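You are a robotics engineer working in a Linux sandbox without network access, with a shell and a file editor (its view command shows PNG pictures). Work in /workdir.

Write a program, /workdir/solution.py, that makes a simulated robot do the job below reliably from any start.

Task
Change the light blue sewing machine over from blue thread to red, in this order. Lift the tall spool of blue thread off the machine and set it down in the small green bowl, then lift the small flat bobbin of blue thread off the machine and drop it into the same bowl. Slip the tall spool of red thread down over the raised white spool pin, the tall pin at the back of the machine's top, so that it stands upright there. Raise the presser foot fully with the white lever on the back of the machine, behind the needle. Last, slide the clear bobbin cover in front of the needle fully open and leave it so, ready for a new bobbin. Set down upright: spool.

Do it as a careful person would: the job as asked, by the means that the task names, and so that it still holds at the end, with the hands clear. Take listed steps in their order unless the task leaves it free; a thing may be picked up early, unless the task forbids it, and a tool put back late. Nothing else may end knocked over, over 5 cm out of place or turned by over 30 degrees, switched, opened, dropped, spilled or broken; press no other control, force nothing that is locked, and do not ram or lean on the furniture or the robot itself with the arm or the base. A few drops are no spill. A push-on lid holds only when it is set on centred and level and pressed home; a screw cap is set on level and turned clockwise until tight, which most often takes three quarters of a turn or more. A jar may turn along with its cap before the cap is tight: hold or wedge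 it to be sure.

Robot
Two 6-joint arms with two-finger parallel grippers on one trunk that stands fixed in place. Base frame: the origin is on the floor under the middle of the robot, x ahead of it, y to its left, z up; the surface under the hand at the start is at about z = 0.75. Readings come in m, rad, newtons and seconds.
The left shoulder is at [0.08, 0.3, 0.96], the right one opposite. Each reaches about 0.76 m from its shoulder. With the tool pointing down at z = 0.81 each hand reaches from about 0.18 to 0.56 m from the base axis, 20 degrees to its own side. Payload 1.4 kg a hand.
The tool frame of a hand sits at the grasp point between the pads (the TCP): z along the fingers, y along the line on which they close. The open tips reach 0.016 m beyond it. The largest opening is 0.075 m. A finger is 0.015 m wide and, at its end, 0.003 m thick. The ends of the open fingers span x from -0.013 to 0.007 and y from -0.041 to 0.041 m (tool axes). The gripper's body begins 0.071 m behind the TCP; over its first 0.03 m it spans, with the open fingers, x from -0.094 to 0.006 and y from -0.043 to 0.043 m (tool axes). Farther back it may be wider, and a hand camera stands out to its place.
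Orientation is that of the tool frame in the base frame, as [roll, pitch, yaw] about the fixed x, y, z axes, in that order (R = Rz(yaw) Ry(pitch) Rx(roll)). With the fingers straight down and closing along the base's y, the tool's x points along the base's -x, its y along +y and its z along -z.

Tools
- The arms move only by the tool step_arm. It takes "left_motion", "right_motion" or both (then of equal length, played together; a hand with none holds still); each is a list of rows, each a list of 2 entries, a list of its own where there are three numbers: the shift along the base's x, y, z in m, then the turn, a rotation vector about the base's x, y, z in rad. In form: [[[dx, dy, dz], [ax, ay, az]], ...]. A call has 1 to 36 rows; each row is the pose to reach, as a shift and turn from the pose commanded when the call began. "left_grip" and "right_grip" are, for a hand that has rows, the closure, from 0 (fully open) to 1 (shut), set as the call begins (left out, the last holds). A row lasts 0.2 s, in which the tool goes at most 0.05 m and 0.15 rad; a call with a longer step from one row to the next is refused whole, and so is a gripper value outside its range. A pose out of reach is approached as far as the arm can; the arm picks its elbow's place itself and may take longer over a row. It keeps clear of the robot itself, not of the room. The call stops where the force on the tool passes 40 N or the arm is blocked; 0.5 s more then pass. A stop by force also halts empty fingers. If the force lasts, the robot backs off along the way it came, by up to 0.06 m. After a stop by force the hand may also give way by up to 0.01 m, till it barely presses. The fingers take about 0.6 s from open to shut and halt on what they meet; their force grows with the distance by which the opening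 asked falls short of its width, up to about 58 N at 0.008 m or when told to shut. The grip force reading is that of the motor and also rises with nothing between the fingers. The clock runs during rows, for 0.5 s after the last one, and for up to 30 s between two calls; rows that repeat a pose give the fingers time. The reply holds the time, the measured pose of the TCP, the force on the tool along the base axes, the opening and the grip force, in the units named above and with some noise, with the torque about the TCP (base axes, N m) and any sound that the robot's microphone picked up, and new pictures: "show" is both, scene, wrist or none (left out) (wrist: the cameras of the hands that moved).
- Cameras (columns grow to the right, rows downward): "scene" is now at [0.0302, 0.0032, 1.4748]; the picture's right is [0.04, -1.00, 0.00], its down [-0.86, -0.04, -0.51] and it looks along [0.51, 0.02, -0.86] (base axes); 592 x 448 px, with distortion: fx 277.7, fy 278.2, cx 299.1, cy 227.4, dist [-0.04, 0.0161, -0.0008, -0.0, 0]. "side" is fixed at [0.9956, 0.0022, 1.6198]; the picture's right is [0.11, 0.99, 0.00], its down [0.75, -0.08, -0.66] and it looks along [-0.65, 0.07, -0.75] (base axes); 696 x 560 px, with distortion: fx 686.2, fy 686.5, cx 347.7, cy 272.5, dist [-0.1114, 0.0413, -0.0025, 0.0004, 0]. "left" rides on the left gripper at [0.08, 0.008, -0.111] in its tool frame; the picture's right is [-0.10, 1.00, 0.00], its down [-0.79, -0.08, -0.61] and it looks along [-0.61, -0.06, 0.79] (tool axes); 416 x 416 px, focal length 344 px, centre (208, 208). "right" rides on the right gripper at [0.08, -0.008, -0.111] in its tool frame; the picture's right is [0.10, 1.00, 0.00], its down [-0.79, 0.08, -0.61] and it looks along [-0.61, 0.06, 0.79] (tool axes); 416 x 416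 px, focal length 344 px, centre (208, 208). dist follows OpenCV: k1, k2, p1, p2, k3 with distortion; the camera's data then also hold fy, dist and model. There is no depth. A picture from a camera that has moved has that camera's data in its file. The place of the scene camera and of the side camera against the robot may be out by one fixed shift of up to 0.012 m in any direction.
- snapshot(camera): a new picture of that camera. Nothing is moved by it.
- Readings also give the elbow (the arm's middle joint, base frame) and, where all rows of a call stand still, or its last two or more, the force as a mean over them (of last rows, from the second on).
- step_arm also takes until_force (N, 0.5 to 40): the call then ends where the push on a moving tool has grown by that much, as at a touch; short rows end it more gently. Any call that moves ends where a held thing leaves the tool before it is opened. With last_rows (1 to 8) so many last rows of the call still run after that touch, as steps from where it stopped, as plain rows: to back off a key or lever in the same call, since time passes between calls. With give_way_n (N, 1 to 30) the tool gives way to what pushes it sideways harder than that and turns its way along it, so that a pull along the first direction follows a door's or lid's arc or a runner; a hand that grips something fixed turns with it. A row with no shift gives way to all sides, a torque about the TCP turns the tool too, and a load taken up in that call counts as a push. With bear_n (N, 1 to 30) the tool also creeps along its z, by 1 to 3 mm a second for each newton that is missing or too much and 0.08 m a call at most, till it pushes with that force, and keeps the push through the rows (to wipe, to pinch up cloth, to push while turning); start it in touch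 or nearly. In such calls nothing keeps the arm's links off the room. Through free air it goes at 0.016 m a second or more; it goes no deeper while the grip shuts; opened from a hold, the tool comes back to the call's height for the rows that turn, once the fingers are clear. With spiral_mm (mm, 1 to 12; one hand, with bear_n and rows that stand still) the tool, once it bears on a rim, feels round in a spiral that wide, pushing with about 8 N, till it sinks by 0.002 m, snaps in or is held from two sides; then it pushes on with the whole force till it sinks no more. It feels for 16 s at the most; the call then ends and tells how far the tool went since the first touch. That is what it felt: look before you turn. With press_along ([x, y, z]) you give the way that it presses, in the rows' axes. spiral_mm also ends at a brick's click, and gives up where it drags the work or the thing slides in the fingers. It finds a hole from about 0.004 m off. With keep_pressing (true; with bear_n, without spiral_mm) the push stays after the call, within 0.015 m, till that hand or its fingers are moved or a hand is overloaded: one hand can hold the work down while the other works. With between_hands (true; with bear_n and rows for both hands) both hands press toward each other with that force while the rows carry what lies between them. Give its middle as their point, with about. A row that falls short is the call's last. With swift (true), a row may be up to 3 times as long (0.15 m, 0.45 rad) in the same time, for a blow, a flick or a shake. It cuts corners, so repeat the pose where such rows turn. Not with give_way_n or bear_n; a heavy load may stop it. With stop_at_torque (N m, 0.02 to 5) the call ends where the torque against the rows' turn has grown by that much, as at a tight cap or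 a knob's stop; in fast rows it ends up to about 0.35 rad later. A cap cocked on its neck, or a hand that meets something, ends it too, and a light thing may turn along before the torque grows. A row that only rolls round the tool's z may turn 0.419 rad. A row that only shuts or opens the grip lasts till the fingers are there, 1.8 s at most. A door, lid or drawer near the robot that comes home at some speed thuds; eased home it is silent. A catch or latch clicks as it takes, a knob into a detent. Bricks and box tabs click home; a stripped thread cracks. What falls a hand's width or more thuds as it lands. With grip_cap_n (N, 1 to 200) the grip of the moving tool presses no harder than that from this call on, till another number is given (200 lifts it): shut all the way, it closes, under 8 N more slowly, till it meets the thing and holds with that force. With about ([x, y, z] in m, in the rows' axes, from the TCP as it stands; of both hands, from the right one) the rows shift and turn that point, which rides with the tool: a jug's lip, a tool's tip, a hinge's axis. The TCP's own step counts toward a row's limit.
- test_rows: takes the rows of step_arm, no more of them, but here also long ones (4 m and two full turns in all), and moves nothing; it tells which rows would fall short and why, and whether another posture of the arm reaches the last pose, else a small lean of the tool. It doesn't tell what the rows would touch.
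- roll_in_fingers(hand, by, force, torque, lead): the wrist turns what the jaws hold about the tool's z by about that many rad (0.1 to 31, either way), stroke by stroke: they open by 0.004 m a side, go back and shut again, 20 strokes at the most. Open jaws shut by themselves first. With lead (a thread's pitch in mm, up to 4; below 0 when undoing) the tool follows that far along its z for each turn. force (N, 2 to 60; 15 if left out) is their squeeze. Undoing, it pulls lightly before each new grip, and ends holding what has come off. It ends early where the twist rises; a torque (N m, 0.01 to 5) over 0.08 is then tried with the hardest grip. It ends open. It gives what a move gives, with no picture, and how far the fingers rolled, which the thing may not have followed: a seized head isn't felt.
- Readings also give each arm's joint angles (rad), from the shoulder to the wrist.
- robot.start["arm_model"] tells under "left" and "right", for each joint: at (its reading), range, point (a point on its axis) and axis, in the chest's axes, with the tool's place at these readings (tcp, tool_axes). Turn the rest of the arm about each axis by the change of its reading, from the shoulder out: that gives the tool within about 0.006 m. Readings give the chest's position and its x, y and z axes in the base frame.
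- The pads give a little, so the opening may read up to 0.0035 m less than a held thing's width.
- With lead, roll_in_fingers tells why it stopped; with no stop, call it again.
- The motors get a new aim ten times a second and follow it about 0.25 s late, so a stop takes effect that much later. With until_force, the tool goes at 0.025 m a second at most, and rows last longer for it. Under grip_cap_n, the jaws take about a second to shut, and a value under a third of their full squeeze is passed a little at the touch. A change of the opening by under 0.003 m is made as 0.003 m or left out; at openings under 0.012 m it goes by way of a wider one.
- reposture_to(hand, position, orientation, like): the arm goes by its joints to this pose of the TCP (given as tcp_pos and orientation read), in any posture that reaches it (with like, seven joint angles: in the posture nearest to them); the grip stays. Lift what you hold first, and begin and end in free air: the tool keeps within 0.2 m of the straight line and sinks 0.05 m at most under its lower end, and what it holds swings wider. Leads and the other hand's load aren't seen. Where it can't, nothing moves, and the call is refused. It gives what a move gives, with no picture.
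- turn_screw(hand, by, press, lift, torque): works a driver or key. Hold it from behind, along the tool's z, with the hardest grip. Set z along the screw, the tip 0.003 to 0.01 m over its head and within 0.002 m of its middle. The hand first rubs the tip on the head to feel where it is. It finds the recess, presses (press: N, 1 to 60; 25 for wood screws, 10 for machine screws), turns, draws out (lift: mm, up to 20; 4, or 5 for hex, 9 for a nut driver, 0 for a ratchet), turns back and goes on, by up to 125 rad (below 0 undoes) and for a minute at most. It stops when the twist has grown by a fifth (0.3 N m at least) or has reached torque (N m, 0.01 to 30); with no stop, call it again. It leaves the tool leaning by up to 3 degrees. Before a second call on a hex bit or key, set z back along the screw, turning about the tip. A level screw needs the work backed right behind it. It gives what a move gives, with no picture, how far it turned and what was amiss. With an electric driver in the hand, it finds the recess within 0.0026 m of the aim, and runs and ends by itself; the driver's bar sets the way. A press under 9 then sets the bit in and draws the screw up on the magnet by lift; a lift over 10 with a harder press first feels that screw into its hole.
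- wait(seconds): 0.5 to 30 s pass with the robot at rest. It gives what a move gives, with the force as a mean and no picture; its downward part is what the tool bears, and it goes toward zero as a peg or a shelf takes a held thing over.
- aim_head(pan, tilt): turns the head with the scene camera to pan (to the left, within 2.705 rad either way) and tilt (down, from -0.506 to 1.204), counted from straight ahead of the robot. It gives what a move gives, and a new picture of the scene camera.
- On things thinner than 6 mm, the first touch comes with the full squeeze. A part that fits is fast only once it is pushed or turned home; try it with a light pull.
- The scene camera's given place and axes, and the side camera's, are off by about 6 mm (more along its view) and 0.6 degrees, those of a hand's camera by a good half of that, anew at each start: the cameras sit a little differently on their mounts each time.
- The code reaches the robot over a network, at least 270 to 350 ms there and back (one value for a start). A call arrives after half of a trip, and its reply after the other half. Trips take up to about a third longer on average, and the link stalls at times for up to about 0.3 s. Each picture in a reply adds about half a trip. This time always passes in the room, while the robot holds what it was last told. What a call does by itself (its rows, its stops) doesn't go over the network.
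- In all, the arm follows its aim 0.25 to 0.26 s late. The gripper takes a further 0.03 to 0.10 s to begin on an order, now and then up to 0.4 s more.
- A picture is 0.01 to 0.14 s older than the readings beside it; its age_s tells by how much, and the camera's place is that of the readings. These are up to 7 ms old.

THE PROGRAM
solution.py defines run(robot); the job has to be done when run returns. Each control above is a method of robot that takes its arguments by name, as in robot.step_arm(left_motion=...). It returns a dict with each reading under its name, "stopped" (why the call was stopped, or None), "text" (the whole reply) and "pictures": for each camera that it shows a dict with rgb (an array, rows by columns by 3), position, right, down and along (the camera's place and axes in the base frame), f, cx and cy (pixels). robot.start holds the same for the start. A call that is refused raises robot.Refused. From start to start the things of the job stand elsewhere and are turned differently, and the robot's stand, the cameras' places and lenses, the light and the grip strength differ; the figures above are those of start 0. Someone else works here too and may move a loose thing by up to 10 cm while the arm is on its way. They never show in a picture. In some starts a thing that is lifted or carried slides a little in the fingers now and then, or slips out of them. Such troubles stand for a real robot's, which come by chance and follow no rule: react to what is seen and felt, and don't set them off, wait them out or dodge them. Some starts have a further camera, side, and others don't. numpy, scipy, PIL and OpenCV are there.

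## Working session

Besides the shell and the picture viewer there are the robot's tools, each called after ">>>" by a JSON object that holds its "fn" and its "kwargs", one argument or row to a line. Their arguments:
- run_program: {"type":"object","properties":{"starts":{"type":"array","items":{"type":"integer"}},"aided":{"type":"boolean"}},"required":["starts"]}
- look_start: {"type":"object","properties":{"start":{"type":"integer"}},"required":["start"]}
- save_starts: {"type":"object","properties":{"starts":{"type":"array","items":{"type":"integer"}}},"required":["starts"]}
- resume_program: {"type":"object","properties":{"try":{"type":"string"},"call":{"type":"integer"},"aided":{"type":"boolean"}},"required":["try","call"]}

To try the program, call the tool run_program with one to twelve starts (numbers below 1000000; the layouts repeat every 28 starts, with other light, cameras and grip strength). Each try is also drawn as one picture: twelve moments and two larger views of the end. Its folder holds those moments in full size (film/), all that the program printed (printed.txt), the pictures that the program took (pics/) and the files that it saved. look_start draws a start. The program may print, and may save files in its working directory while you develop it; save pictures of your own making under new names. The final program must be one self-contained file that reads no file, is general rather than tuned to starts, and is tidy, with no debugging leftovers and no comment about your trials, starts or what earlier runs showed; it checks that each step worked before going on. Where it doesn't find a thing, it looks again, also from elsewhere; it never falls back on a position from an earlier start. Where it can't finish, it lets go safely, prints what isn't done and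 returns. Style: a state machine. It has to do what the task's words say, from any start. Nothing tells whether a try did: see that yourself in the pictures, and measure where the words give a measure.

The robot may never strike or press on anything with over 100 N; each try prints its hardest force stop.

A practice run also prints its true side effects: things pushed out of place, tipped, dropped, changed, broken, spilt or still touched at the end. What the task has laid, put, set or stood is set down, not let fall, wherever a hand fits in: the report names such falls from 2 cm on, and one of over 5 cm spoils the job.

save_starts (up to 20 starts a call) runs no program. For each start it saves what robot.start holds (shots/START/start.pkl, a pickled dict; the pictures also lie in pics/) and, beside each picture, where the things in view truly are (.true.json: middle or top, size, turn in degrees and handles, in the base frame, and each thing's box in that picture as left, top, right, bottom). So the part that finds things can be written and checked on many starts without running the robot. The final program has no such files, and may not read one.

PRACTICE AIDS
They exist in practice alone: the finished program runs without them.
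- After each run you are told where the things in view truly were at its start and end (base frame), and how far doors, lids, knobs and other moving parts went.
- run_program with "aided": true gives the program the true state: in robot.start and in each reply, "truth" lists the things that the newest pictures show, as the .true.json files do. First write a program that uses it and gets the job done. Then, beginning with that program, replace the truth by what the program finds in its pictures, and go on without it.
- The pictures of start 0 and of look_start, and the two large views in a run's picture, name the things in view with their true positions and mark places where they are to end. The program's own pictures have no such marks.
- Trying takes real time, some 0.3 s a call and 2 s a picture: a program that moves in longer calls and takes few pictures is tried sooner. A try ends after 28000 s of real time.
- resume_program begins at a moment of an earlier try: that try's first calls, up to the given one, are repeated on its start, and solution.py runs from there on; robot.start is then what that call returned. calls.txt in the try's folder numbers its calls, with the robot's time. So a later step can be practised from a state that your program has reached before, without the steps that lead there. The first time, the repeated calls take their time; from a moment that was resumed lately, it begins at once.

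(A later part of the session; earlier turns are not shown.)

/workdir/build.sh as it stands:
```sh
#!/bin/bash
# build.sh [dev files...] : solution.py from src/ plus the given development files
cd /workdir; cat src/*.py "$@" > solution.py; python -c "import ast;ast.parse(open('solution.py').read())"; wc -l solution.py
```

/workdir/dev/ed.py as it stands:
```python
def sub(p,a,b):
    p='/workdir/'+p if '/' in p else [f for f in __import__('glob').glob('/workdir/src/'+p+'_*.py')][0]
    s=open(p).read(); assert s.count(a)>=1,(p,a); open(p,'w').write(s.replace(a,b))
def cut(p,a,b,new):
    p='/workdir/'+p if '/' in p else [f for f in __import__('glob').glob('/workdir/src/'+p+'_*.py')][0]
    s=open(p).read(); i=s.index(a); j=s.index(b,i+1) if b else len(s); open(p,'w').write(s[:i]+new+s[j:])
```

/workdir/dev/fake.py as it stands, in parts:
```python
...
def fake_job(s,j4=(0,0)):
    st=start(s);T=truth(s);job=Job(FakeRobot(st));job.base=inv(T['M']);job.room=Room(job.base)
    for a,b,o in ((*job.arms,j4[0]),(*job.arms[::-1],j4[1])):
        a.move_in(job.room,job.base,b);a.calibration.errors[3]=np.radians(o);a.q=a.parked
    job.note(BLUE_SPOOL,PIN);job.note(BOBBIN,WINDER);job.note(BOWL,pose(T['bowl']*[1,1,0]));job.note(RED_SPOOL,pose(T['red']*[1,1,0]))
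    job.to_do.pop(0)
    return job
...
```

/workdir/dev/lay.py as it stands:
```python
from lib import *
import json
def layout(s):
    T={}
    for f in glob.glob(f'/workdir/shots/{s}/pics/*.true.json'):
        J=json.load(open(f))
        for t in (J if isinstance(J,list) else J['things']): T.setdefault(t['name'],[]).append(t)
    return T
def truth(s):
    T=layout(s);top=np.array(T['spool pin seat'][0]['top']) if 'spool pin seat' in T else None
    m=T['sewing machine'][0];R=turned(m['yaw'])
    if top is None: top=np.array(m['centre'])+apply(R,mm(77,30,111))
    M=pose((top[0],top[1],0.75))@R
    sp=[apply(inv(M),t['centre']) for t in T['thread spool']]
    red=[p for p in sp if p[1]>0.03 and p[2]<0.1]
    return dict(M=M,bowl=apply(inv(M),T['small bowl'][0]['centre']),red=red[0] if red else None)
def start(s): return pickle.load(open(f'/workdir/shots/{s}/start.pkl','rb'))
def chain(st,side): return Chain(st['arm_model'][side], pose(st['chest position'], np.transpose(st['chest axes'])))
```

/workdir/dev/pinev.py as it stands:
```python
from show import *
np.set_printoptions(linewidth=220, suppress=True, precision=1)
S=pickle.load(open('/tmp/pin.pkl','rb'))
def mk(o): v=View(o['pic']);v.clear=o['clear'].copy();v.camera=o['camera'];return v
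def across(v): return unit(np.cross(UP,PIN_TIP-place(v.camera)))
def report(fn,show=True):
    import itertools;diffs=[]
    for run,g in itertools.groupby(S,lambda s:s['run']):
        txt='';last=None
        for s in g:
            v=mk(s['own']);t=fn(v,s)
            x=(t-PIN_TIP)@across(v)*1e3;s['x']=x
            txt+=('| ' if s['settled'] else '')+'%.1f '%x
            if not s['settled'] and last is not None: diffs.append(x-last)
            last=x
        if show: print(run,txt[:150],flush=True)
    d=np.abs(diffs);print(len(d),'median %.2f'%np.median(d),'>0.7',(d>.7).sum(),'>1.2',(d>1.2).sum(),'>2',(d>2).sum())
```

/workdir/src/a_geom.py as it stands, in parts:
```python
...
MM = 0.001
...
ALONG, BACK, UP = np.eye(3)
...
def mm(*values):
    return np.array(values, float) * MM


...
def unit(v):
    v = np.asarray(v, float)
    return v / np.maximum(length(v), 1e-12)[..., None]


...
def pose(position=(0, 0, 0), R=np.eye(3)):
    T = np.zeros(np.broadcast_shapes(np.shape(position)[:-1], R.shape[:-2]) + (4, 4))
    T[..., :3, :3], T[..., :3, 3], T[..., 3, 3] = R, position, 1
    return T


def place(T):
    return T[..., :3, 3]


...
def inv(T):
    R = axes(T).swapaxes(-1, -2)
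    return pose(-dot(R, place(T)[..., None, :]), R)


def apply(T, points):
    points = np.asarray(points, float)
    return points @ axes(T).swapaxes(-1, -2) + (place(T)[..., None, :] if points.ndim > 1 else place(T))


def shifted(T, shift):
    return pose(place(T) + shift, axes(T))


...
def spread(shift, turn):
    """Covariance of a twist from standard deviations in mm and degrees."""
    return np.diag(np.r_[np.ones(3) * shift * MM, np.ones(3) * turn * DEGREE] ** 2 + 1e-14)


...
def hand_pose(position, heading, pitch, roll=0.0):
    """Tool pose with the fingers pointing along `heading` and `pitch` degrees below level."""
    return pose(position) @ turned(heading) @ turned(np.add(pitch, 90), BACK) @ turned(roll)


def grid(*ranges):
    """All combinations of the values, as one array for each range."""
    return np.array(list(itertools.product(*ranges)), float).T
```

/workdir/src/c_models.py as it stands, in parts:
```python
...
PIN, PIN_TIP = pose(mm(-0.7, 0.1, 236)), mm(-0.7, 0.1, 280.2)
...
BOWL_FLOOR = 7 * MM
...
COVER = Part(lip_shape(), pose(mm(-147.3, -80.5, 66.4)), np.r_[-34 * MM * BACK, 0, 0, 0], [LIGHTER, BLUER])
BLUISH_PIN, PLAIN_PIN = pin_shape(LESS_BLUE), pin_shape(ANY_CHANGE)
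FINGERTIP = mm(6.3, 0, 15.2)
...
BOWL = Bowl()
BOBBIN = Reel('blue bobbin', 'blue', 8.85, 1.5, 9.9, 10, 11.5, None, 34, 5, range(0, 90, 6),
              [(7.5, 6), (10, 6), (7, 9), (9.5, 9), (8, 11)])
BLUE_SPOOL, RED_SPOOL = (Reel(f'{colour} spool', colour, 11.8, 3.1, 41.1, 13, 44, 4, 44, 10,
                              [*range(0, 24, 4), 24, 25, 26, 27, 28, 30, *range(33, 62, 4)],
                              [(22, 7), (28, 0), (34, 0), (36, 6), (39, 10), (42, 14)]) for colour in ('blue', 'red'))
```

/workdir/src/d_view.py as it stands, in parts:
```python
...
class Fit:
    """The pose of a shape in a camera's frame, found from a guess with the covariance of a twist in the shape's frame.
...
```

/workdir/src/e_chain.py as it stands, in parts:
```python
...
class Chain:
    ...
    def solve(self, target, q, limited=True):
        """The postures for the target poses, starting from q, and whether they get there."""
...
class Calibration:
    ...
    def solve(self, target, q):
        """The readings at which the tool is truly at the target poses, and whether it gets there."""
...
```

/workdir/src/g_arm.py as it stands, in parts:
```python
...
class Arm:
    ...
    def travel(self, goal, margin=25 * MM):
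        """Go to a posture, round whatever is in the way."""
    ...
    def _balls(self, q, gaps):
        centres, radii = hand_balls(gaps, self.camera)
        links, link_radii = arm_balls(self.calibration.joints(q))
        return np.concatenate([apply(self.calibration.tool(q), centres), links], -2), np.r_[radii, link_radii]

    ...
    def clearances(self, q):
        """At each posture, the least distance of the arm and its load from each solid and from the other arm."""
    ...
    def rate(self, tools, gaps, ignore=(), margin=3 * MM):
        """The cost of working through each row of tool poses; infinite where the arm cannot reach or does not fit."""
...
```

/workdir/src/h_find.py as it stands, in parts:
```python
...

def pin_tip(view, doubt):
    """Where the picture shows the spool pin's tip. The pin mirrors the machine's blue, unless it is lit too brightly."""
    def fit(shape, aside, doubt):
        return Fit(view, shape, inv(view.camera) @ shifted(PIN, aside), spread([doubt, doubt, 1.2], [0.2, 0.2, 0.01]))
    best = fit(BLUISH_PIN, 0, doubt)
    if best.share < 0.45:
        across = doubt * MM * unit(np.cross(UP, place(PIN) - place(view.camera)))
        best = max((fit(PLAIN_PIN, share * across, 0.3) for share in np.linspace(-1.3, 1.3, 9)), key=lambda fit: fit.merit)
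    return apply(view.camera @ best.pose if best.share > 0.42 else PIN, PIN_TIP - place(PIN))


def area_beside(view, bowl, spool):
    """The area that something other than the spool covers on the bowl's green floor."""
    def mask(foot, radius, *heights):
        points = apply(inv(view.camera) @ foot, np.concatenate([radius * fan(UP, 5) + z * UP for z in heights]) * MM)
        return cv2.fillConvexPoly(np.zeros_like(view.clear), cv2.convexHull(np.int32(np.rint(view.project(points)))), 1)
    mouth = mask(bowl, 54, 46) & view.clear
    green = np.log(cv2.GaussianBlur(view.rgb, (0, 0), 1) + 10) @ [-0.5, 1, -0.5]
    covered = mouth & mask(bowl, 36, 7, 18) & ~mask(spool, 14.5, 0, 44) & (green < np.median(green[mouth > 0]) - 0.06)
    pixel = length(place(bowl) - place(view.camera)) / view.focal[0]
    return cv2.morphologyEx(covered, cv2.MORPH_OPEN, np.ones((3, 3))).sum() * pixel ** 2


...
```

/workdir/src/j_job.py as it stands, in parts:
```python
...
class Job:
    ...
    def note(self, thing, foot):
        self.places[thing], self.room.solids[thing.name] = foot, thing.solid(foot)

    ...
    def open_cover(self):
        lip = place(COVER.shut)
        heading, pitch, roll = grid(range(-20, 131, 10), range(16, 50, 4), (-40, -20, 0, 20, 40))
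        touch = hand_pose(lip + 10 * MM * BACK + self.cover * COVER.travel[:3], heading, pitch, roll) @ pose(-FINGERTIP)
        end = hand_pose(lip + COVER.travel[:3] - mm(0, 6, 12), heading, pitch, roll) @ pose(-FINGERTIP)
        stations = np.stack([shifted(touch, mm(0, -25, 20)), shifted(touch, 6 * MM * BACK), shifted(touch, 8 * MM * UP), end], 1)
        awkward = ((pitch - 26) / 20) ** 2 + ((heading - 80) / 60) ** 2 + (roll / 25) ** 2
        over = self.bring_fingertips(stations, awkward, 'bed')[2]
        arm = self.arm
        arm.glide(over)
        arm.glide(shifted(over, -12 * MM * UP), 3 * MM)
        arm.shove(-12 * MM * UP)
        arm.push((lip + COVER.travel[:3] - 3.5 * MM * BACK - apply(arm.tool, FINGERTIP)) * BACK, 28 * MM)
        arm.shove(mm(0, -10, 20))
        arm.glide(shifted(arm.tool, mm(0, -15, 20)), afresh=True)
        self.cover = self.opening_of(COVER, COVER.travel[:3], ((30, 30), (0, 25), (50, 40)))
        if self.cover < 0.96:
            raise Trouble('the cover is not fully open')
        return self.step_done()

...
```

```bash
cd /workdir/dev && cat > /tmp/t.py <<'EOF'
from ed import *
cut('h','def pin_tip(view, doubt):','def area_beside','''def pin_tip(view, doubt):
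    """Where the picture shows the spool pin's tip. The pin mirrors the machine's blue, unless it is lit too brightly."""
    def fit(shape, aside, doubt):
        return Fit(view, shape, inv(view.camera) @ shifted(PIN, aside), spread([doubt, doubt, 1.2], [0.2, 0.2, 0.01]))

    def merit(fit):
        aside = (place(view.camera @ fit.pose) - place(PIN)) @ across
        return fit.share * (1.6 if fit.shape is BLUISH_PIN else 1) - (aside / (9 * MM)) ** 2
    across = unit(np.cross(UP, place(PIN) - place(view.camera)))
    plain = [fit(PLAIN_PIN, share * doubt * MM * across, 0.3) for share in np.linspace(-1.3, 1.3, 9)]
    best = max(fit(BLUISH_PIN, 0, doubt), *plain, key=merit)
    return apply(view.camera @ best.pose if best.share > 0.35 else PIN, PIN_TIP - place(PIN))


''')
EOF
python < /tmp/t.py; cd .. ; ./build.sh dev/hook.py; cat dev/lib.py; cd dev; cat > /tmp/t.py <<'EOF'
from pinev import *
report(lambda v,s: pin_tip(v,2.0),False)
# helper views: old against new
def oldtip(view, doubt):
    def fit(shape, aside, doubt):
        return Fit(view, shape, inv(view.camera) @ shifted(PIN, aside), spread([doubt, doubt, 1.2], [0.2, 0.2, 0.01]))
    best = fit(BLUISH_PIN, 0, doubt)
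    if best.share < 0.45:
        across = doubt * MM * unit(np.cross(UP, place(PIN) - place(view.camera)))
        best = max((fit(PLAIN_PIN, share * across, 0.3) for share in np.linspace(-1.3, 1.3, 9)), key=lambda fit: fit.merit)
    return apply(view.camera @ best.pose if best.share > 0.42 else PIN, PIN_TIP - place(PIN))
r=[]
for s in S[::3]:
    v=mk(s['other']);d=0.3 if s['other']['good'] else 2.0
    a,b=oldtip(v,d),pin_tip(v,d);r.append([(a-PIN_TIP)@across(v)*1e3,(b-PIN_TIP)@across(v)*1e3,(a-PIN_TIP)[2]*1e3,(b-PIN_TIP)[2]*1e3])
r=np.array(r);print(np.round(r.mean(0)*10),np.round(r.std(0)*10),np.abs(r).max(0),np.abs(r[:,0]-r[:,1]).max())
EOF
time python < /tmp/t.py
```

```text
2024 solution.py
import sys,glob,pickle;sys.path.insert(0,'/workdir/dev')
for f in sorted(glob.glob('/workdir/src/*.py')):
    exec(compile(open(f).read(),f,'exec'))
from mont import mont
from data import pics
def draw(fit,s=2,flip=True,im=None):
    v=fit.view
    if im is None: im=cv2.resize(np.clip(v.rgb[...,::-1],0,255).astype(np.uint8),None,fx=s,fy=s,interpolation=cv2.INTER_CUBIC)
    if len(fit.seen):
        for p,ok in zip(fit.seen[1],fit.found):
            cv2.circle(im,tuple(np.rint(((p+.5)*s-.5)*4).astype(int)),3,(0,255,0) if ok else (0,0,255),-1,cv2.LINE_AA,2)
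    return np.ascontiguousarray(im[::-1,::-1]) if flip else im
93 median 0.13 >0.7 1 >1.2 0 >2 0
[ 1.  1. -1. -1.] [2. 2. 4. 3.] [0.8 0.8 1.7 1.4] 0.5586109029905895
real	2m22.933s
user	2m17.170s
sys	0m5.862s
```

```bash
cd /workdir/dev && cat ../src/e_chain.py | sed -n 1,160p; grep -n "def hand_pose" -A12 ../src/a_geom.py; grep -E "offsets|OPEN_COVER|no hand" ../runs/033_start60/out.txt ../runs/033_start116/out.txt | head -12
```

```text
# ---------------------------------------------------------------- kinematics and calibration

class Chain:
    """An arm's joints as the robot describes them. Takes one posture or a stack of them."""

    WEIGHTS = np.array([1, 1, 1, 0.2, 0.2, 0.2])

    def __init__(self, model, chest):
        self.used = np.flatnonzero(np.any(model['axis'], 1))
        self.rest = np.array(model['at'])[self.used]
        self.points = apply(chest, model['point'])[self.used]
        self.ways = unit(model['axis'])[self.used] @ axes(chest).T
        self.tool = chest @ pose(model['tcp'], nearest_rotation(np.transpose(model['tool_axes'])))
        self.screws = np.zeros((6, 4, 4))
        self.screws[:, :3, :3], self.screws[:, :3, 3] = skew(self.ways), np.cross(self.points, self.ways)
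        self.low, self.high = np.array(model['range'])[self.used].T + [[0.05], [-0.05]]
        upper_arm, forearm = unit(np.diff(self.points[1:4], axis=0))
        self.straight_elbow = self.rest[2] - np.arccos(upper_arm @ forearm)
        self.low[2] = self.straight_elbow + 0.3
        self.elbow_up = np.where(np.arange(6) == 2, self.straight_elbow + 0.02, -np.inf)

    def forward(self, q):
        """The tool's pose, and a point on and the direction of each joint's axis."""
        angles = (q - self.rest)[..., None, None]
        links = np.eye(4) + np.sin(angles) * self.screws + (1 - np.cos(angles)) * (self.screws @ self.screws)
        for j in range(1, 6):
            links[..., j, :, :] = links[..., j - 1, :, :] @ links[..., j, :, :]
        return (links[..., 5, :, :] @ self.tool, dot(axes(links), self.points[:, None]) + place(links),
                dot(axes(links), self.ways[:, None]))

    def jacobian(self, q):
        """The tool's pose, and for each joint the shift and turn that it gives the tool."""
        tool, points, ways = self.forward(q)
        return tool, np.concatenate([np.cross(ways, place(tool)[..., None, :] - points), ways], -1)

    def solve(self, target, q, limited=True):
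        """The postures for the target poses, starting from q, and whether they get there."""
        shape = target.shape[:-2]
        q, target = np.broadcast_to(q, shape + (6,)).reshape(-1, 6).copy(), target.reshape(-1, 4, 4)
        busy, size = np.arange(len(q)), np.zeros(len(q))
        for _ in range(30):
            tool, J = self.jacobian(q[busy])
            miss = difference(target[busy], tool) * self.WEIGHTS
            size[busy] = length(miss)
            J = J * self.WEIGHTS
            damping = (2e-5 + 0.05 * size[busy] ** 2)[:, None, None] * np.eye(6)
            step = np.linalg.solve(J @ J.swapaxes(1, 2) + damping, J @ miss[..., None])[..., 0]
            new = q[busy] + step * np.minimum(1, 0.4 / (np.abs(step).max(1, keepdims=True) + 1e-9))
            new = np.clip(new, self.low, self.high) if limited else np.maximum(new, self.elbow_up)
            moving = length(new - q[busy]) > 2e-4
            q[busy], busy = new, busy[moving]
            if not len(busy):
                break
        return q.reshape(shape + (6,)), size.reshape(shape) < 0.5 * MM

    def sharpened(self, q, reading):
        """Coarse joint readings, bettered by the finer reading of the tool's pose."""
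        tool, J = self.jacobian(q)
        weights = np.repeat([5, 0.6], 3)
        J = J * weights
        return q + np.linalg.solve(J @ J.T + np.eye(6), J @ (difference(reading, tool) * weights))

    def slack(self, q):
        """How far the postures keep from the joints' ends, in rad."""
        return np.minimum(q - self.low, self.high - q).min(-1)


class Calibration:
    """Where an arm's hand truly is in the machine's frame, learnt from poses measured with its camera.

    The errors are the joints' offsets, a twist of the arm's root and a twist of the tool. What they leave over is
    taken as a smooth function of the posture (a Gaussian process).
    """

    PRIOR = np.diag(np.r_[np.radians([.6, .6, .6, 4.5, 2, 2.5]), mm(9, 9, 9), np.radians([.6, .6, 1]),
                          mm(2, 2, 2), np.radians([.4, .4, .4])] ** 2)
    BEND_WEIGHTS, BEND_DAMPING = np.array([1, 1, 1, 0.43, 0.43, 0.43]), 1.45e-4
    LEFT_OVER, REACH, NOISE = spread(1.0, 0.2), 0.5, spread(0.2, 0.06)

    def __init__(self, chain, base):
        self.chain, self.base = chain, base
        self.errors = np.zeros(18)
        self.postures, self.seen, self.noise = np.zeros((0, 6)), np.zeros((0, 4, 4)), np.zeros((0, 6, 6))
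        self.slopes, self.precision, self.weights = np.zeros((0, 18)), np.zeros((0, 0)), np.zeros((0, 6))

    def deflection(self, q, errors=None):
        """By how much the links stand off the motors: the offsets, and a bend that makes up for their shift at rest."""
        offsets = (self.errors if errors is None else errors)[..., :6]
        moved = place(self.chain.forward(self.chain.rest + offsets)[0]) - place(self.chain.tool)
        J = self.chain.jacobian(q)[1] * self.BEND_WEIGHTS
        bend = np.linalg.solve(J @ J.swapaxes(-1, -2) + self.BEND_DAMPING * np.eye(6), J[..., :3])
        return offsets - dot(bend, moved[..., None, :])

    def _root(self, errors):
        return twist_pose(errors[..., 6:12]) @ self.base

    def _rigid(self, q, errors):
        return self._root(errors) @ self.chain.forward(q + self.deflection(q, errors))[0] @ twist_pose(errors[..., 12:])

    def _slopes(self, q):
        nudged = self._rigid(q[..., None, :], self.errors + 1e-5 * np.eye(18))
        return pose_twist(inv(self._rigid(q, self.errors))[..., None, :, :] @ nudged).swapaxes(-1, -2) / 1e-5

    def _likeness(self, q):
        return np.exp(-0.5 * (length(q[..., None, :] - self.postures) / self.REACH) ** 2)

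    def _left_over(self, q):
        return twist_pose(self._likeness(q) @ self.weights @ self.LEFT_OVER)

    def tool(self, q):
        return self._rigid(q, self.errors) @ self._left_over(q)

    def joints(self, q):
        return apply(self._root(self.errors), self.chain.forward(q + self.deflection(q))[1])

    def solve(self, target, q):
        """The readings at which the tool is truly at the target poses, and whether it gets there."""
        from_root, elbow = inv(self._root(self.errors)), np.eye(6)[2]
        links = q + self.deflection(q)
        for _ in range(2):
            goal = from_root @ target @ inv(twist_pose(self.errors[12:]) @ self._left_over(q))
            links, reached = self.chain.solve(goal, links, limited=False)
            q = np.maximum(links, self.chain.elbow_up + 0.8)
            for _ in range(6):
                deflection = self.deflection(q)
                miss, slope = links - q - deflection, (self.deflection(q + 1e-3 * elbow) - deflection) / 1e-3
                q = q + miss - slope * np.clip(miss[..., 2:3] / np.maximum(1 + slope[..., 2:3], 0.15), -0.3, 0.3)
                q = np.maximum(q, self.chain.elbow_up)
        return q, reached & (length(miss) < 1e-3) & (self.slack(q) > 0)

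    def slack(self, q):
        """How far the postures keep from the joints' ends and from the arm's farthest reach, in rad."""
        bent = [q[..., 2] + more + self.deflection(q + more * np.eye(6)[2])[..., 2] for more in (0, -0.1)]
        return np.minimum(self.chain.slack(q), np.minimum(bent[0] - self.chain.straight_elbow - 0.22, 10 * (bent[0] - bent[1])))

    def doubt(self, q):
        """Covariance of the tool's pose, as a twist in its own frame."""
        J = self._slopes(q)
        shared = J @ self.PRIOR @ self.slopes.T + np.kron(self._likeness(q), self.LEFT_OVER)
        return J @ self.PRIOR @ J.T + self.LEFT_OVER + self.NOISE - shared @ self.precision @ shared.T

    def learn(self, q, tool, covariance):
        self.postures, self.seen = np.r_[self.postures, [q]], np.r_[self.seen, [tool]]
        self.noise = np.r_[self.noise, [covariance + self.NOISE]]
        count = len(self.postures)
        noise = np.einsum('ij,iab->iajb', np.eye(count), self.noise).reshape(6 * count, -1)
        unexplained = noise + np.kron(self._likeness(self.postures), self.LEFT_OVER)
        for _ in range(4 if count < 6 else 1):
            self.slopes = self._slopes(self.postures).reshape(-1, 18)
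            misses = pose_twist(inv(self._rigid(self.postures, self.errors)) @ self.seen).ravel()
            self.precision = np.linalg.inv(self.slopes @ self.PRIOR @ self.slopes.T + unexplained)
            weights = self.precision @ (misses + self.slopes @ self.errors)
            self.errors, self.weights = self.PRIOR @ self.slopes.T @ weights, weights.reshape(-1, 6)


130:def hand_pose(position, heading, pitch, roll=0.0):
131-    """Tool pose with the fingers pointing along `heading` and `pitch` degrees below level."""
132-    return pose(position) @ turned(heading) @ turned(np.add(pitch, 90), BACK) @ turned(roll)
133-
134-
135-def grid(*ranges):
136-    """All combinations of the values, as one array for each range."""
137-    return np.array(list(itertools.product(*ranges)), float).T
138-
139-
../runs/033_start60/out.txt:  offsets right [ 0.   0.3  0.  -1.   0.4 -0.9]
../runs/033_start60/out.txt:  offsets left [-0.1  0.   0.  -0.8 -0.9  4.9]
../runs/033_start60/out.txt:== OPEN_COVER #239 t=930
../runs/033_start60/out.txt:OPEN_COVER: no hand gets there
../runs/033_start60/out.txt:== OPEN_COVER #239 t=930
../runs/033_start60/out.txt:OPEN_COVER: no hand gets there
../runs/033_start60/out.txt:== OPEN_COVER #239 t=931
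../runs/033_start60/out.txt:OPEN_COVER: no hand gets there
../runs/033_start60/out.txt:== OPEN_COVER #239 t=932
../runs/033_start60/out.txt:OPEN_COVER: no hand gets there
../runs/033_start60/out.txt:== OPEN_COVER #239 t=933
../runs/033_start60/out.txt:OPEN_COVER: no hand gets there
```

```bash
cd /workdir/dev && cat > cov.py <<'EOF'
from fake import *
def stations_for(heading,pitch,roll,cover=0):
    lip = place(COVER.shut)
    touch = hand_pose(lip + 10 * MM * BACK + cover * COVER.travel[:3], heading, pitch, roll) @ pose(-FINGERTIP)
    end = hand_pose(lip + COVER.travel[:3] - mm(0, 6, 12), heading, pitch, roll) @ pose(-FINGERTIP)
    return np.stack([shifted(touch, mm(0, -25, 20)), shifted(touch, 6 * MM * BACK), shifted(touch, 8 * MM * UP), end], 1)
def table(job,arm,H,P,roll):
    names=[n for n in job.room.solids if n not in('bed','clutter')]
    print(arm.side,'roll',roll,'\n    '+' '.join('%9d'%h for h in H))
    for p in P:
        row=[]
        for h in H:
            st=stations_for(np.array([h*1.]),np.array([p*1.]),np.array([roll*1.]))[0]
            q,ok=arm.calibration.solve(st,arm.chain.rest)
            c=job.room.clearances(*arm._balls(q,[0]),('bed','clutter')).min(0)
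            row.append('%9s'%(('' if ok.all() else 'X')+'%.0f%s'%(c.min()*1e3,names[c.argmin()][:4])))
        print('%3d '%p+' '.join(row))
EOF
cat > /tmp/t.py <<'EOF'
from cov import *
job=fake_job(4)
print(job.places[BOWL][:3,3]*1e3,[a.shoulder*1e3 for a in job.arms])
job.note(RED_SPOOL,PIN);del job.room.solids[BOBBIN.name];job.note(BLUE_SPOOL,shifted(job.places[BOWL],BOWL_FLOOR*UP))
for arm in job.arms:
  for roll in (-40,0,40):
    table(job,arm,range(-40,71,10),range(8,60,6),roll)
EOF
python < /tmp/t.py
```

```text
[-316.8 -154.1    0. ] [array([-431.3,  238.9,  210. ]), array([-855.5, -185.3,  210. ])]
left roll -40 
          -40       -30       -20       -10         0        10        20        30        40        50        60        70
  8  X-28head  X-19head  X-11tabl  X-11tabl   -13bowl   -12bowl  X-13bowl  X-11tabl  X-43tabl  X-47tabl  X-43tabl  X-36tabl
 14   X-35top  X-26head   -14bowl   -11head   -10bowl   -14bowl  X-10bowl   X-2bowl  X-18tabl  X-33tabl  X-31tabl  X-25tabl
 20    -43top   -34head   -19head   -17head   -14head   -11head   X-9head   X-5head    X2head  X-16tabl  X-18tabl  X-13tabl
 26    -51top    -39top    -28top   -20head   -20head   -15head  X-12head   X-9head    X-6top    X-6top  X-13foot  X-13foot
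 32    -48top    -48top    -40top    -33top    -27top    -22top   X-19top   X-16top   X-16top   X-17top   X-12top  X-14foot
 38    -52top    -52top    -52top    -47top    -41top    -36top   X-31top   X-28top   X-26top   X-25top   X-24top   X-17top
 44    -53top    -51top    -51top    -51top    -50top    -49top   X-45top   X-40top   X-37top   X-34top   X-33top   X-30top
 50    -64top    -53top    -51top    -51top    -51top    -50top   X-50top   X-50top   X-48top   X-44top   X-40top   X-37top
 56    -67top    -65top    -57top    -51top    -51top    -51top   X-51top   X-51top   X-51top   X-51top   X-47top   X-42top
left roll 0 
          -40       -30       -20       -10         0        10        20        30        40        50        60        70
  8  X-23tabl  X-23tabl  X-23tabl   -23tabl   -23tabl   -23tabl   -23tabl  X-39tabl  X-46tabl  X-43tabl  X-38tabl  X-33tabl
 14    -28top    -16top   -13head   -11head   -10bowl   -10bowl   -12bowl  X-14bowl  X-32tabl  X-32tabl  X-28tabl  X-22tabl
 20    -37top    -26top   -17head   -17head   -14head   -11head   -10bowl  X-14bowl  X-15tabl  X-19tabl  X-17tabl  X-12tabl
 26    -46top    -37top    -28top   -21head   -19head   -13head    -13top    -13top   X-8bowl  X-14bowl  X-14bowl   X-19top
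 32    -48top    -48top    -40top    -33top    -27top    -25top    -25top    -20top   X-15top   X-15top   X-15top   X-21top
 38    -51top    -51top    -51top    -46top    -40top    -36top    -31top    -27top   X-25top   X-24top   X-24top   X-22top
 44    -51top    -51top    -51top    -51top    -51top    -49top    -44top    -39top    -36top   X-33top   X-31top   X-30top
 50    -50top    -50top    -50top    -50top    -50top    -50top    -50top    -50top    -46top   X-42top   X-38top   X-36top
 56    -61top    -57top    -55top    -53top    -51top    -51top    -51top    -51top    -51top    -51top   X-49top   X-49top
left roll 40 
          -40       -30       -20       -10         0        10        20        30        40        50        60        70
  8  X-11foot   X-4tabl    -4tabl    -4tabl    -5bowl   -14bowl   -13bowl  X-13tabl  X-21bowl  X-23bowl  X-17bowl  X-10bowl
 14    -7head    -3head    -3head     5head     6bowl    -7bowl    -2bowl  X-12bowl  X-13foot  X-12foot  X-13bowl   X-11top
 20   -12head    -8head    -1head     2head     3head    -7bowl     1bowl   X-4blue  X-11foot  X-14foot  X-12foot   X-15top
 26   -17head    -7head     -6top     -5top     -5top     -3top      3top   X-3blue   X-9foot  X-15foot  X-14foot   X-19top
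 32   -24head    -16top    -14top    -15top    -15top     -7top     -8top     -1top   X-5foot  X-15foot  X-15foot   X-22top
 38   -30head    -26top    -26top    -21top    -17top    -17top    -14top     -6top     X1top  X-15foot  X-17foot   X-26top
 44    -34top    -33top    -30top    -28top    -26top    -24top    -18top    -12top    X-9top  X-11foot  X-17foot   X-30top
 50    -37top    -37top    -34top    -29top    -29top    -26top    -22top    -18top   X-16top   X-12top   X-16top   X-34top
 56    -34top    -33top    -34top    -31top    -31top    -28top    -28top    -23top   X-21top   X-22top   X-29top   X-35top
right roll -40 
          -40       -30       -20       -10         0        10        20        30        40        50        60        70
  8  X-40tabl  X-30tabl  X-10head   -12bowl   -13bowl   -12bowl    -8bowl    -6tabl    -6tabl    -6tabl  X-38tabl  X-52tabl
 14  X-29tabl  X-26tabl  X-13head   -11bowl    -7head    -7bowl   -13bowl    -1head     7head    10tabl  X-25tabl  X-47tabl
 20  X-20tabl  X-20foot  X-20foot   -17head   -14head   -11head    -9head    -5head     2head    X4head  X-15tabl  X-38tabl
 26   X-9tabl  X-16foot  X-20foot   X-20top   -20head   -15head   -12head    -9head     -6top  X-10foot  X-20foot  X-22tabl
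 32  X-10tabl  X-11bowl  X-18foot  X-20foot   X-24top   X-22top   X-19top   X-16top  X-11foot  X-20foot  X-15foot  X-12bowl
 38  X-11tabl  X-11bowl  X-12foot  X-19foot  X-20foot  X-20foot  X-20foot  X-20foot  X-20foot  X-16foot   X-8tabl  X-10tabl
 44  X-12tabl  X-13bowl  X-10tabl  X-10foot  X-15foot  X-17foot  X-18foot  X-18foot  X-13foot   X-8tabl  X-10tabl  X-11tabl
 50  X-12tabl  X-12tabl  X-12tabl  X-11tabl  X-10tabl   X-9tabl   X-8tabl   X-9tabl   X-9tabl  X-11tabl  X-12tabl  X-12tabl
 56  X-12tabl  X-13tabl  X-13tabl  X-13tabl  X-13tabl  X-12tabl  X-12tabl  X-12tabl  X-12tabl  X-12tabl  X-12tabl  X-12tabl
right roll 0 
          -40       -30       -20       -10         0        10        20        30        40        50        60        70
  8  X-55tabl  X-30tabl   -30tabl   -30tabl   -30tabl   -30tabl   -30tabl   -30tabl   -30tabl  X-57tabl  X-82tabl  X-88tabl
 14  X-41tabl  X-26tabl   -14tabl   -14tabl   -14tabl   -14tabl   -14tabl   -14tabl  X-14tabl  X-67tabl  X-71tabl  X-75tabl
 20  X-32tabl  X-24head  X-17head   -17head   -14head   -14bowl    -9bowl    -7bowl  X-20tabl  X-53tabl  X-54tabl  X-60tabl
 26  X-33tabl  X-21tabl   X-23top  X-21head   -19head   -13head    -13top   X-13top  X-25tabl  X-34tabl  X-39tabl  X-45tabl
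 32  X-17tabl  X-13foot  X-17foot   X-21top   X-21top   X-18top  X-15foot  X-25blue  X-20foot  X-18tabl  X-25tabl  X-29tabl
 38   X-8tabl   X-9head  X-14foot  X-17foot  X-20foot  X-20foot  X-20foot  X-19foot  X-15blue   X-9bowl  X-12bowl  X-14tabl
 44  X-10tabl   X-9tabl   X-9head  X-12bowl  X-13foot  X-14foot  X-13foot  X-13bowl  X-13bowl  X-11bowl  X-11tabl  X-11bowl
 50  X-12tabl  X-11tabl  X-11tabl  X-10tabl  X-10tabl  X-10tabl  X-10tabl  X-12bowl  X-11tabl  X-12tabl  X-11tabl  X-14bowl
 56  X-12tabl  X-12tabl  X-12tabl  X-12tabl  X-12tabl  X-12tabl  X-12tabl  X-12tabl  X-12tabl  X-12tabl  X-12tabl  X-11tabl
right roll 40 
          -40       -30       -20       -10         0        10        20        30        40        50        60        70
  8  X-20tabl   -20tabl   -20tabl   -20tabl   -20tabl   -20tabl   -20tabl   -20tabl  X-45tabl  X-63tabl  X-66tabl  X-68tabl
 14  X-11tabl    -4tabl    -4tabl    -4tabl    -4tabl    -5bowl    -9bowl   -12blue  X-47tabl  X-51tabl  X-55tabl  X-58tabl
 20  X-10foot    -8head    -1head     2head     0bowl   -14bowl    -4blue  X-20blue  X-35tabl  X-36tabl  X-43tabl  X-47tabl
 26  X-15foot   X-7head     -6top     -5top     -5top    -9bowl   X-0blue  X-20foot  X-17foot  X-24tabl  X-30tabl  X-35tabl
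 32  X-17foot  X-15foot   X-12top   X-15top   X-15top    X-6top  X-20foot  X-16foot  X-17foot  X-13bowl  X-18tabl  X-22tabl
 38   X-9foot  X-14foot  X-16foot  X-20foot  X-20foot  X-17foot  X-16foot  X-17foot  X-12bowl  X-13bowl  X-14bowl  X-14bowl
 44   X-8tabl   X-9foot  X-12foot  X-14foot  X-15foot  X-14foot  X-14foot  X-10tabl  X-13bowl  X-12bowl  X-14bowl  X-14bowl
 50  X-10tabl   X-9tabl   X-8tabl   X-8tabl   X-9tabl  X-10tabl  X-11tabl  X-14bowl  X-13tabl  X-12tabl  X-13bowl  X-13bowl
 56  X-12tabl  X-12tabl  X-12tabl  X-12tabl  X-12tabl  X-13tabl  X-13tabl  X-13tabl  X-13tabl  X-12tabl  X-11tabl  X-11bowl
```

```bash
cd /workdir/dev && cat > /tmp/t.py <<'EOF'
from cov import *
job=fake_job(4)
job.note(RED_SPOOL,PIN);del job.room.solids[BOBBIN.name];job.note(BLUE_SPOOL,shifted(job.places[BOWL],BOWL_FLOOR*UP))
for roll in (50,60,75,90):
    table(job,job.arms[0],range(-40,41,10),range(12,45,4),roll)
table(job,job.arms[1],range(10,61,10),range(8,30,4),-60)
EOF
python < /tmp/t.py
```

```text
left roll 50 
          -40       -30       -20       -10         0        10        20        30        40
 12   X-8foot     4head     5bowl    -0bowl    -0bowl    -7bowl    -9bowl   X-7bowl  X-13foot
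 16    -6head     1head     5head     6head     7bowl    -1bowl    -5bowl  X-12bowl  X-14foot
 20    -9head    -1head     3head     3head     6head     7bowl    -0bowl   X-2bowl  X-14foot
 24   -13head    -5head     0head     0head     4head      7top     4bowl    X6blue  X-11foot
 28   -17head    -9head    -3head     -3top     -1top     -0top      3top    X11top  X-10foot
 32    -21top   -13head     -9top    -10top     -6top     -7top     -2top     X7top   X-9foot
 36   -26head    -18top    -16top    -12top    -13top    -13top     -4top     -0top   X-6foot
 40    -30top    -23top    -20top    -19top    -20top    -14top     -9top     -8top   X-2foot
 44    -34top    -29top    -27top    -25top    -22top    -16top   -15head    -14top    X-6top
left roll 60 
          -40       -30       -20       -10         0        10        20        30        40
 12   X-9foot     7head     4bowl    -4bowl    -4bowl     1bowl   -10bowl   X-7bowl  X-13foot
 16    -2head     2head     6head     2bowl     2bowl     6bowl    -1bowl   X-9bowl  X-14foot
 20    -6head    -2head     3head     7head     9bowl    12bowl     5bowl   X-3bowl  X-14foot
 24    -9head    -5head     1head     4head      9top    10head    13bowl    X1bowl  X-14foot
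 28    -13top    -8head    -3head     2head      3top      4top     9head   X13bowl  X-12foot
 32    -18top   -11head    -4head     -3top     -5top     -2top      3top     X7top  X-10foot
 36   -22head    -15top    -10top    -10top    -11top     -5top     -4top    X-0top   X-9foot
 40    -27top    -21top    -16top    -17top    -14top    -10top    -10top     -6top   X-6foot
 44    -32top    -26top    -23top    -21top    -17top   -17head    -15top    -10top   X-3foot
left roll 75 
          -40       -30       -20       -10         0        10        20        30        40
 12    X1bowl   X-0bowl    -6bowl    -7bowl    -8bowl    -5bowl     6bowl   X-6bowl  X-21bowl
 16    -0head     2head     1bowl    -1bowl    -4bowl    -1bowl     8bowl    X1foot  X-13foot
 20    -4head    -1head     5head     5bowl     3bowl     5bowl    12bowl    X3foot  X-14foot
 24    -9head    -4head     1head     6head     8head     9head    15head    X6foot  X-14foot
 28   -12head    -7head    -0head     2head     3head     5head    10head    X9foot  X-14foot
 32   -12head     -6top    -4head    -2head    -0head      2top      5top    X11top  X-13foot
 36    -17top    -11top    -7head    -6head    -4head     -4top     -1top     X6top  X-12foot
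 40   -21head    -16top    -13top   -11head    -11top    -10top     -7top     X1top   X-9foot
 44    -26top    -22top    -19top    -17top   -17head    -15top    -10top    X-2top   X-8foot
left roll 90 
          -40       -30       -20       -10         0        10        20        30        40
 12   X-6bowl  X-16bowl   -10bowl   -15bowl   -11bowl    -8bowl     1bowl  X-18bowl  X-28bowl
 16   X-4bowl   -10bowl    -6bowl   -10bowl    -9bowl    -6bowl     1bowl   X-8bowl  X-14bowl
 20    -4head    -3bowl    -1bowl    -3bowl    -2bowl    -0bowl     5bowl   X-0bowl  X-14foot
 24    -7head    -1head     4head     5bowl     5bowl     6bowl    11bowl   X-1bowl  X-14foot
 28   -10head    -3head    -0head     2head     3head     8head    14head    X3bowl  X-14foot
 32   -15head    -8head    -4head    -2head    -1head     4head    11head   X10bowl  X-14foot
 36   -23head   -13head    -8head    -6head     -3top      0top      6top    X14top  X-13foot
 40   -29head   -18head   -11head     -8top     -8top     -6top      2top    X10top  X-11foot
 44   -33head   -24head    -15top    -14top    -13top     -9top     -1top     X6top   X-9foot
right roll -60 
           10        20        30        40        50        60
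  8    -6bowl    -7bowl    -8bowl    -2bowl     1bowl   X-7bowl
 12    -1head    -4bowl    -4bowl     1bowl     7bowl   X-6bowl
 16    -1head     2bowl     2bowl     6head     8head  X-11bowl
 20    -5head    -0head     2head     3head     3head  X-17foot
 24    -9head    -4head    -1head     0head    X0head  X-13foot
 28   -13head    -9head    -5head    -3head   X-3head  X-17foot
```

```bash
cd /workdir/dev && cat > /tmp/t.py <<'EOF'
from cov import *
heading, pitch, roll = grid(range(-20, 131, 10), range(16, 50, 4), (-75,-60,-40, -20, 0, 20, 40,60,75))
st=stations_for(heading,pitch,roll)
for s in (0,1,3,4,7,14,20,27,23,19):
  for j4 in (-6,0,6):
    t=time.time()
    job=fake_job(s,(j4,j4))
    job.note(RED_SPOOL,PIN);del job.room.solids[BOBBIN.name];job.note(BLUE_SPOOL,shifted(job.places[BOWL],BOWL_FLOOR*UP))
    r=np.array([arm.rate(st,[0],['bed'],6*MM) for arm in job.arms]);txt=''
    base=((pitch - 26) / 20) ** 2 + ((heading - 80) / 60) ** 2
    for aw in (np.where(abs(roll)>45,np.inf,(roll/25)**2),abs(roll)/20):
        c=r+base+aw;side,row=np.unravel_index(c.argmin(),c.shape)
        txt+=' | %s h%.0f p%.0f r%.0f c%.1f tight%.1f'%('LR'[side],heading[row],pitch[row],roll[row],c.min(),r[side,row])
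    print(s,j4,txt,np.isfinite(r).sum(1),'%.0fs'%(time.time()-t),flush=True)
EOF
python < /tmp/t.py
```

```text
0 -6  | R h80 p24 r0 c1.8 tight1.8 | R h80 p24 r0 c1.8 tight1.8 [ 33 199] 3s
0 0  | R h80 p24 r0 c1.8 tight1.8 | R h80 p24 r0 c1.8 tight1.8 [ 35 202] 4s
0 6  | R h80 p24 r0 c1.8 tight1.8 | R h80 p24 r0 c1.8 tight1.8 [ 35 202] 3s
1 -6  | R h80 p24 r0 c2.0 tight2.0 | R h80 p24 r0 c2.0 tight2.0 [ 11 193] 3s
1 0  | R h80 p24 r0 c2.0 tight2.0 | R h80 p24 r0 c2.0 tight2.0 [ 13 196] 3s
1 6  | R h80 p24 r0 c2.0 tight2.0 | R h80 p24 r0 c2.0 tight2.0 [ 13 189] 2s
3 -6  | R h80 p24 r0 c2.0 tight2.0 | R h80 p24 r0 c2.0 tight2.0 [  2 177] 2s
3 0  | R h80 p24 r0 c2.0 tight2.0 | R h80 p24 r0 c2.0 tight2.0 [  6 183] 2s
3 6  | R h80 p24 r0 c2.0 tight2.0 | R h80 p24 r0 c2.0 tight2.0 [  7 174] 2s
4 -6  | L h20 p24 r40 c8.9 tight5.3 | L h10 p20 r60 c6.8 tight2.3 [12  8] 2s
4 0  | L h20 p24 r40 c8.9 tight5.3 | L h20 p24 r60 c6.0 tight2.0 [16 14] 2s
4 6  | L h20 p24 r40 c8.9 tight5.3 | L h20 p24 r60 c6.0 tight2.0 [16 15] 2s
7 -6  | R h80 p24 r0 c1.9 tight1.9 | R h80 p24 r0 c1.9 tight1.9 [ 21 202] 3s
7 0  | R h80 p24 r0 c1.9 tight1.9 | R h80 p24 r0 c1.9 tight1.9 [ 21 210] 2s
7 6  | R h80 p24 r0 c1.9 tight1.9 | R h80 p24 r0 c1.9 tight1.9 [ 21 205] 3s
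14 -6  | R h80 p24 r0 c1.9 tight1.9 | R h80 p24 r0 c1.9 tight1.9 [  6 172] 2s
14 0  | R h80 p24 r0 c1.9 tight1.9 | R h80 p24 r0 c1.9 tight1.9 [  9 186] 2s
14 6  | R h80 p24 r0 c1.9 tight1.9 | R h80 p24 r0 c1.9 tight1.9 [ 10 192] 2s
20 -6  | R h80 p24 r0 c2.0 tight2.0 | R h80 p24 r0 c2.0 tight2.0 [  6 184] 3s
20 0  | R h80 p24 r0 c2.0 tight2.0 | R h80 p24 r0 c2.0 tight2.0 [  8 195] 3s
20 6  | R h80 p24 r0 c2.0 tight2.0 | R h80 p24 r0 c2.0 tight2.0 [  8 192] 3s
27 -6  | R h80 p24 r0 c1.9 tight1.9 | R h80 p24 r0 c1.9 tight1.9 [ 13 188] 2s
27 0  | R h80 p24 r0 c1.9 tight1.9 | R h80 p24 r0 c1.9 tight1.9 [ 15 202] 2s
27 6  | R h80 p24 r0 c1.9 tight1.9 | R h80 p24 r0 c1.9 tight1.9 [ 16 208] 3s
23 -6  | R h80 p24 r0 c2.0 tight2.0 | R h80 p24 r0 c2.0 tight2.0 [  3 172] 2s
23 0  | R h80 p24 r0 c2.0 tight2.0 | R h80 p24 r0 c2.0 tight2.0 [  4 185] 2s
23 6  | R h80 p24 r0 c2.0 tight2.0 | R h80 p24 r0 c2.0 tight2.0 [  4 183] 2s
19 -6  | R h80 p24 r0 c1.9 tight1.9 | R h80 p24 r0 c1.9 tight1.9 [ 12 178] 2s
19 0  | R h80 p24 r0 c1.9 tight1.9 | R h80 p24 r0 c1.9 tight1.9 [ 14 191] 2s
19 6  | R h80 p24 r0 c1.9 tight1.9 | R h80 p24 r0 c1.9 tight1.9 [ 15 197] 2s
```

```bash
cd /workdir/dev && cat > /tmp/t.py <<'EOF'
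from ed import *
sub('j','range(16, 50, 4), (-40, -20, 0, 20, 40))','range(16, 50, 4), (0, -20, 20, -40, 40, -60, 60, -75, 75))')
sub('j','+ (roll / 25) ** 2\n','+ np.abs(roll) / 20\n')
EOF
python < /tmp/t.py; cd ..; ./build.sh dev/hook.py
```

```text
2024 solution.py
```

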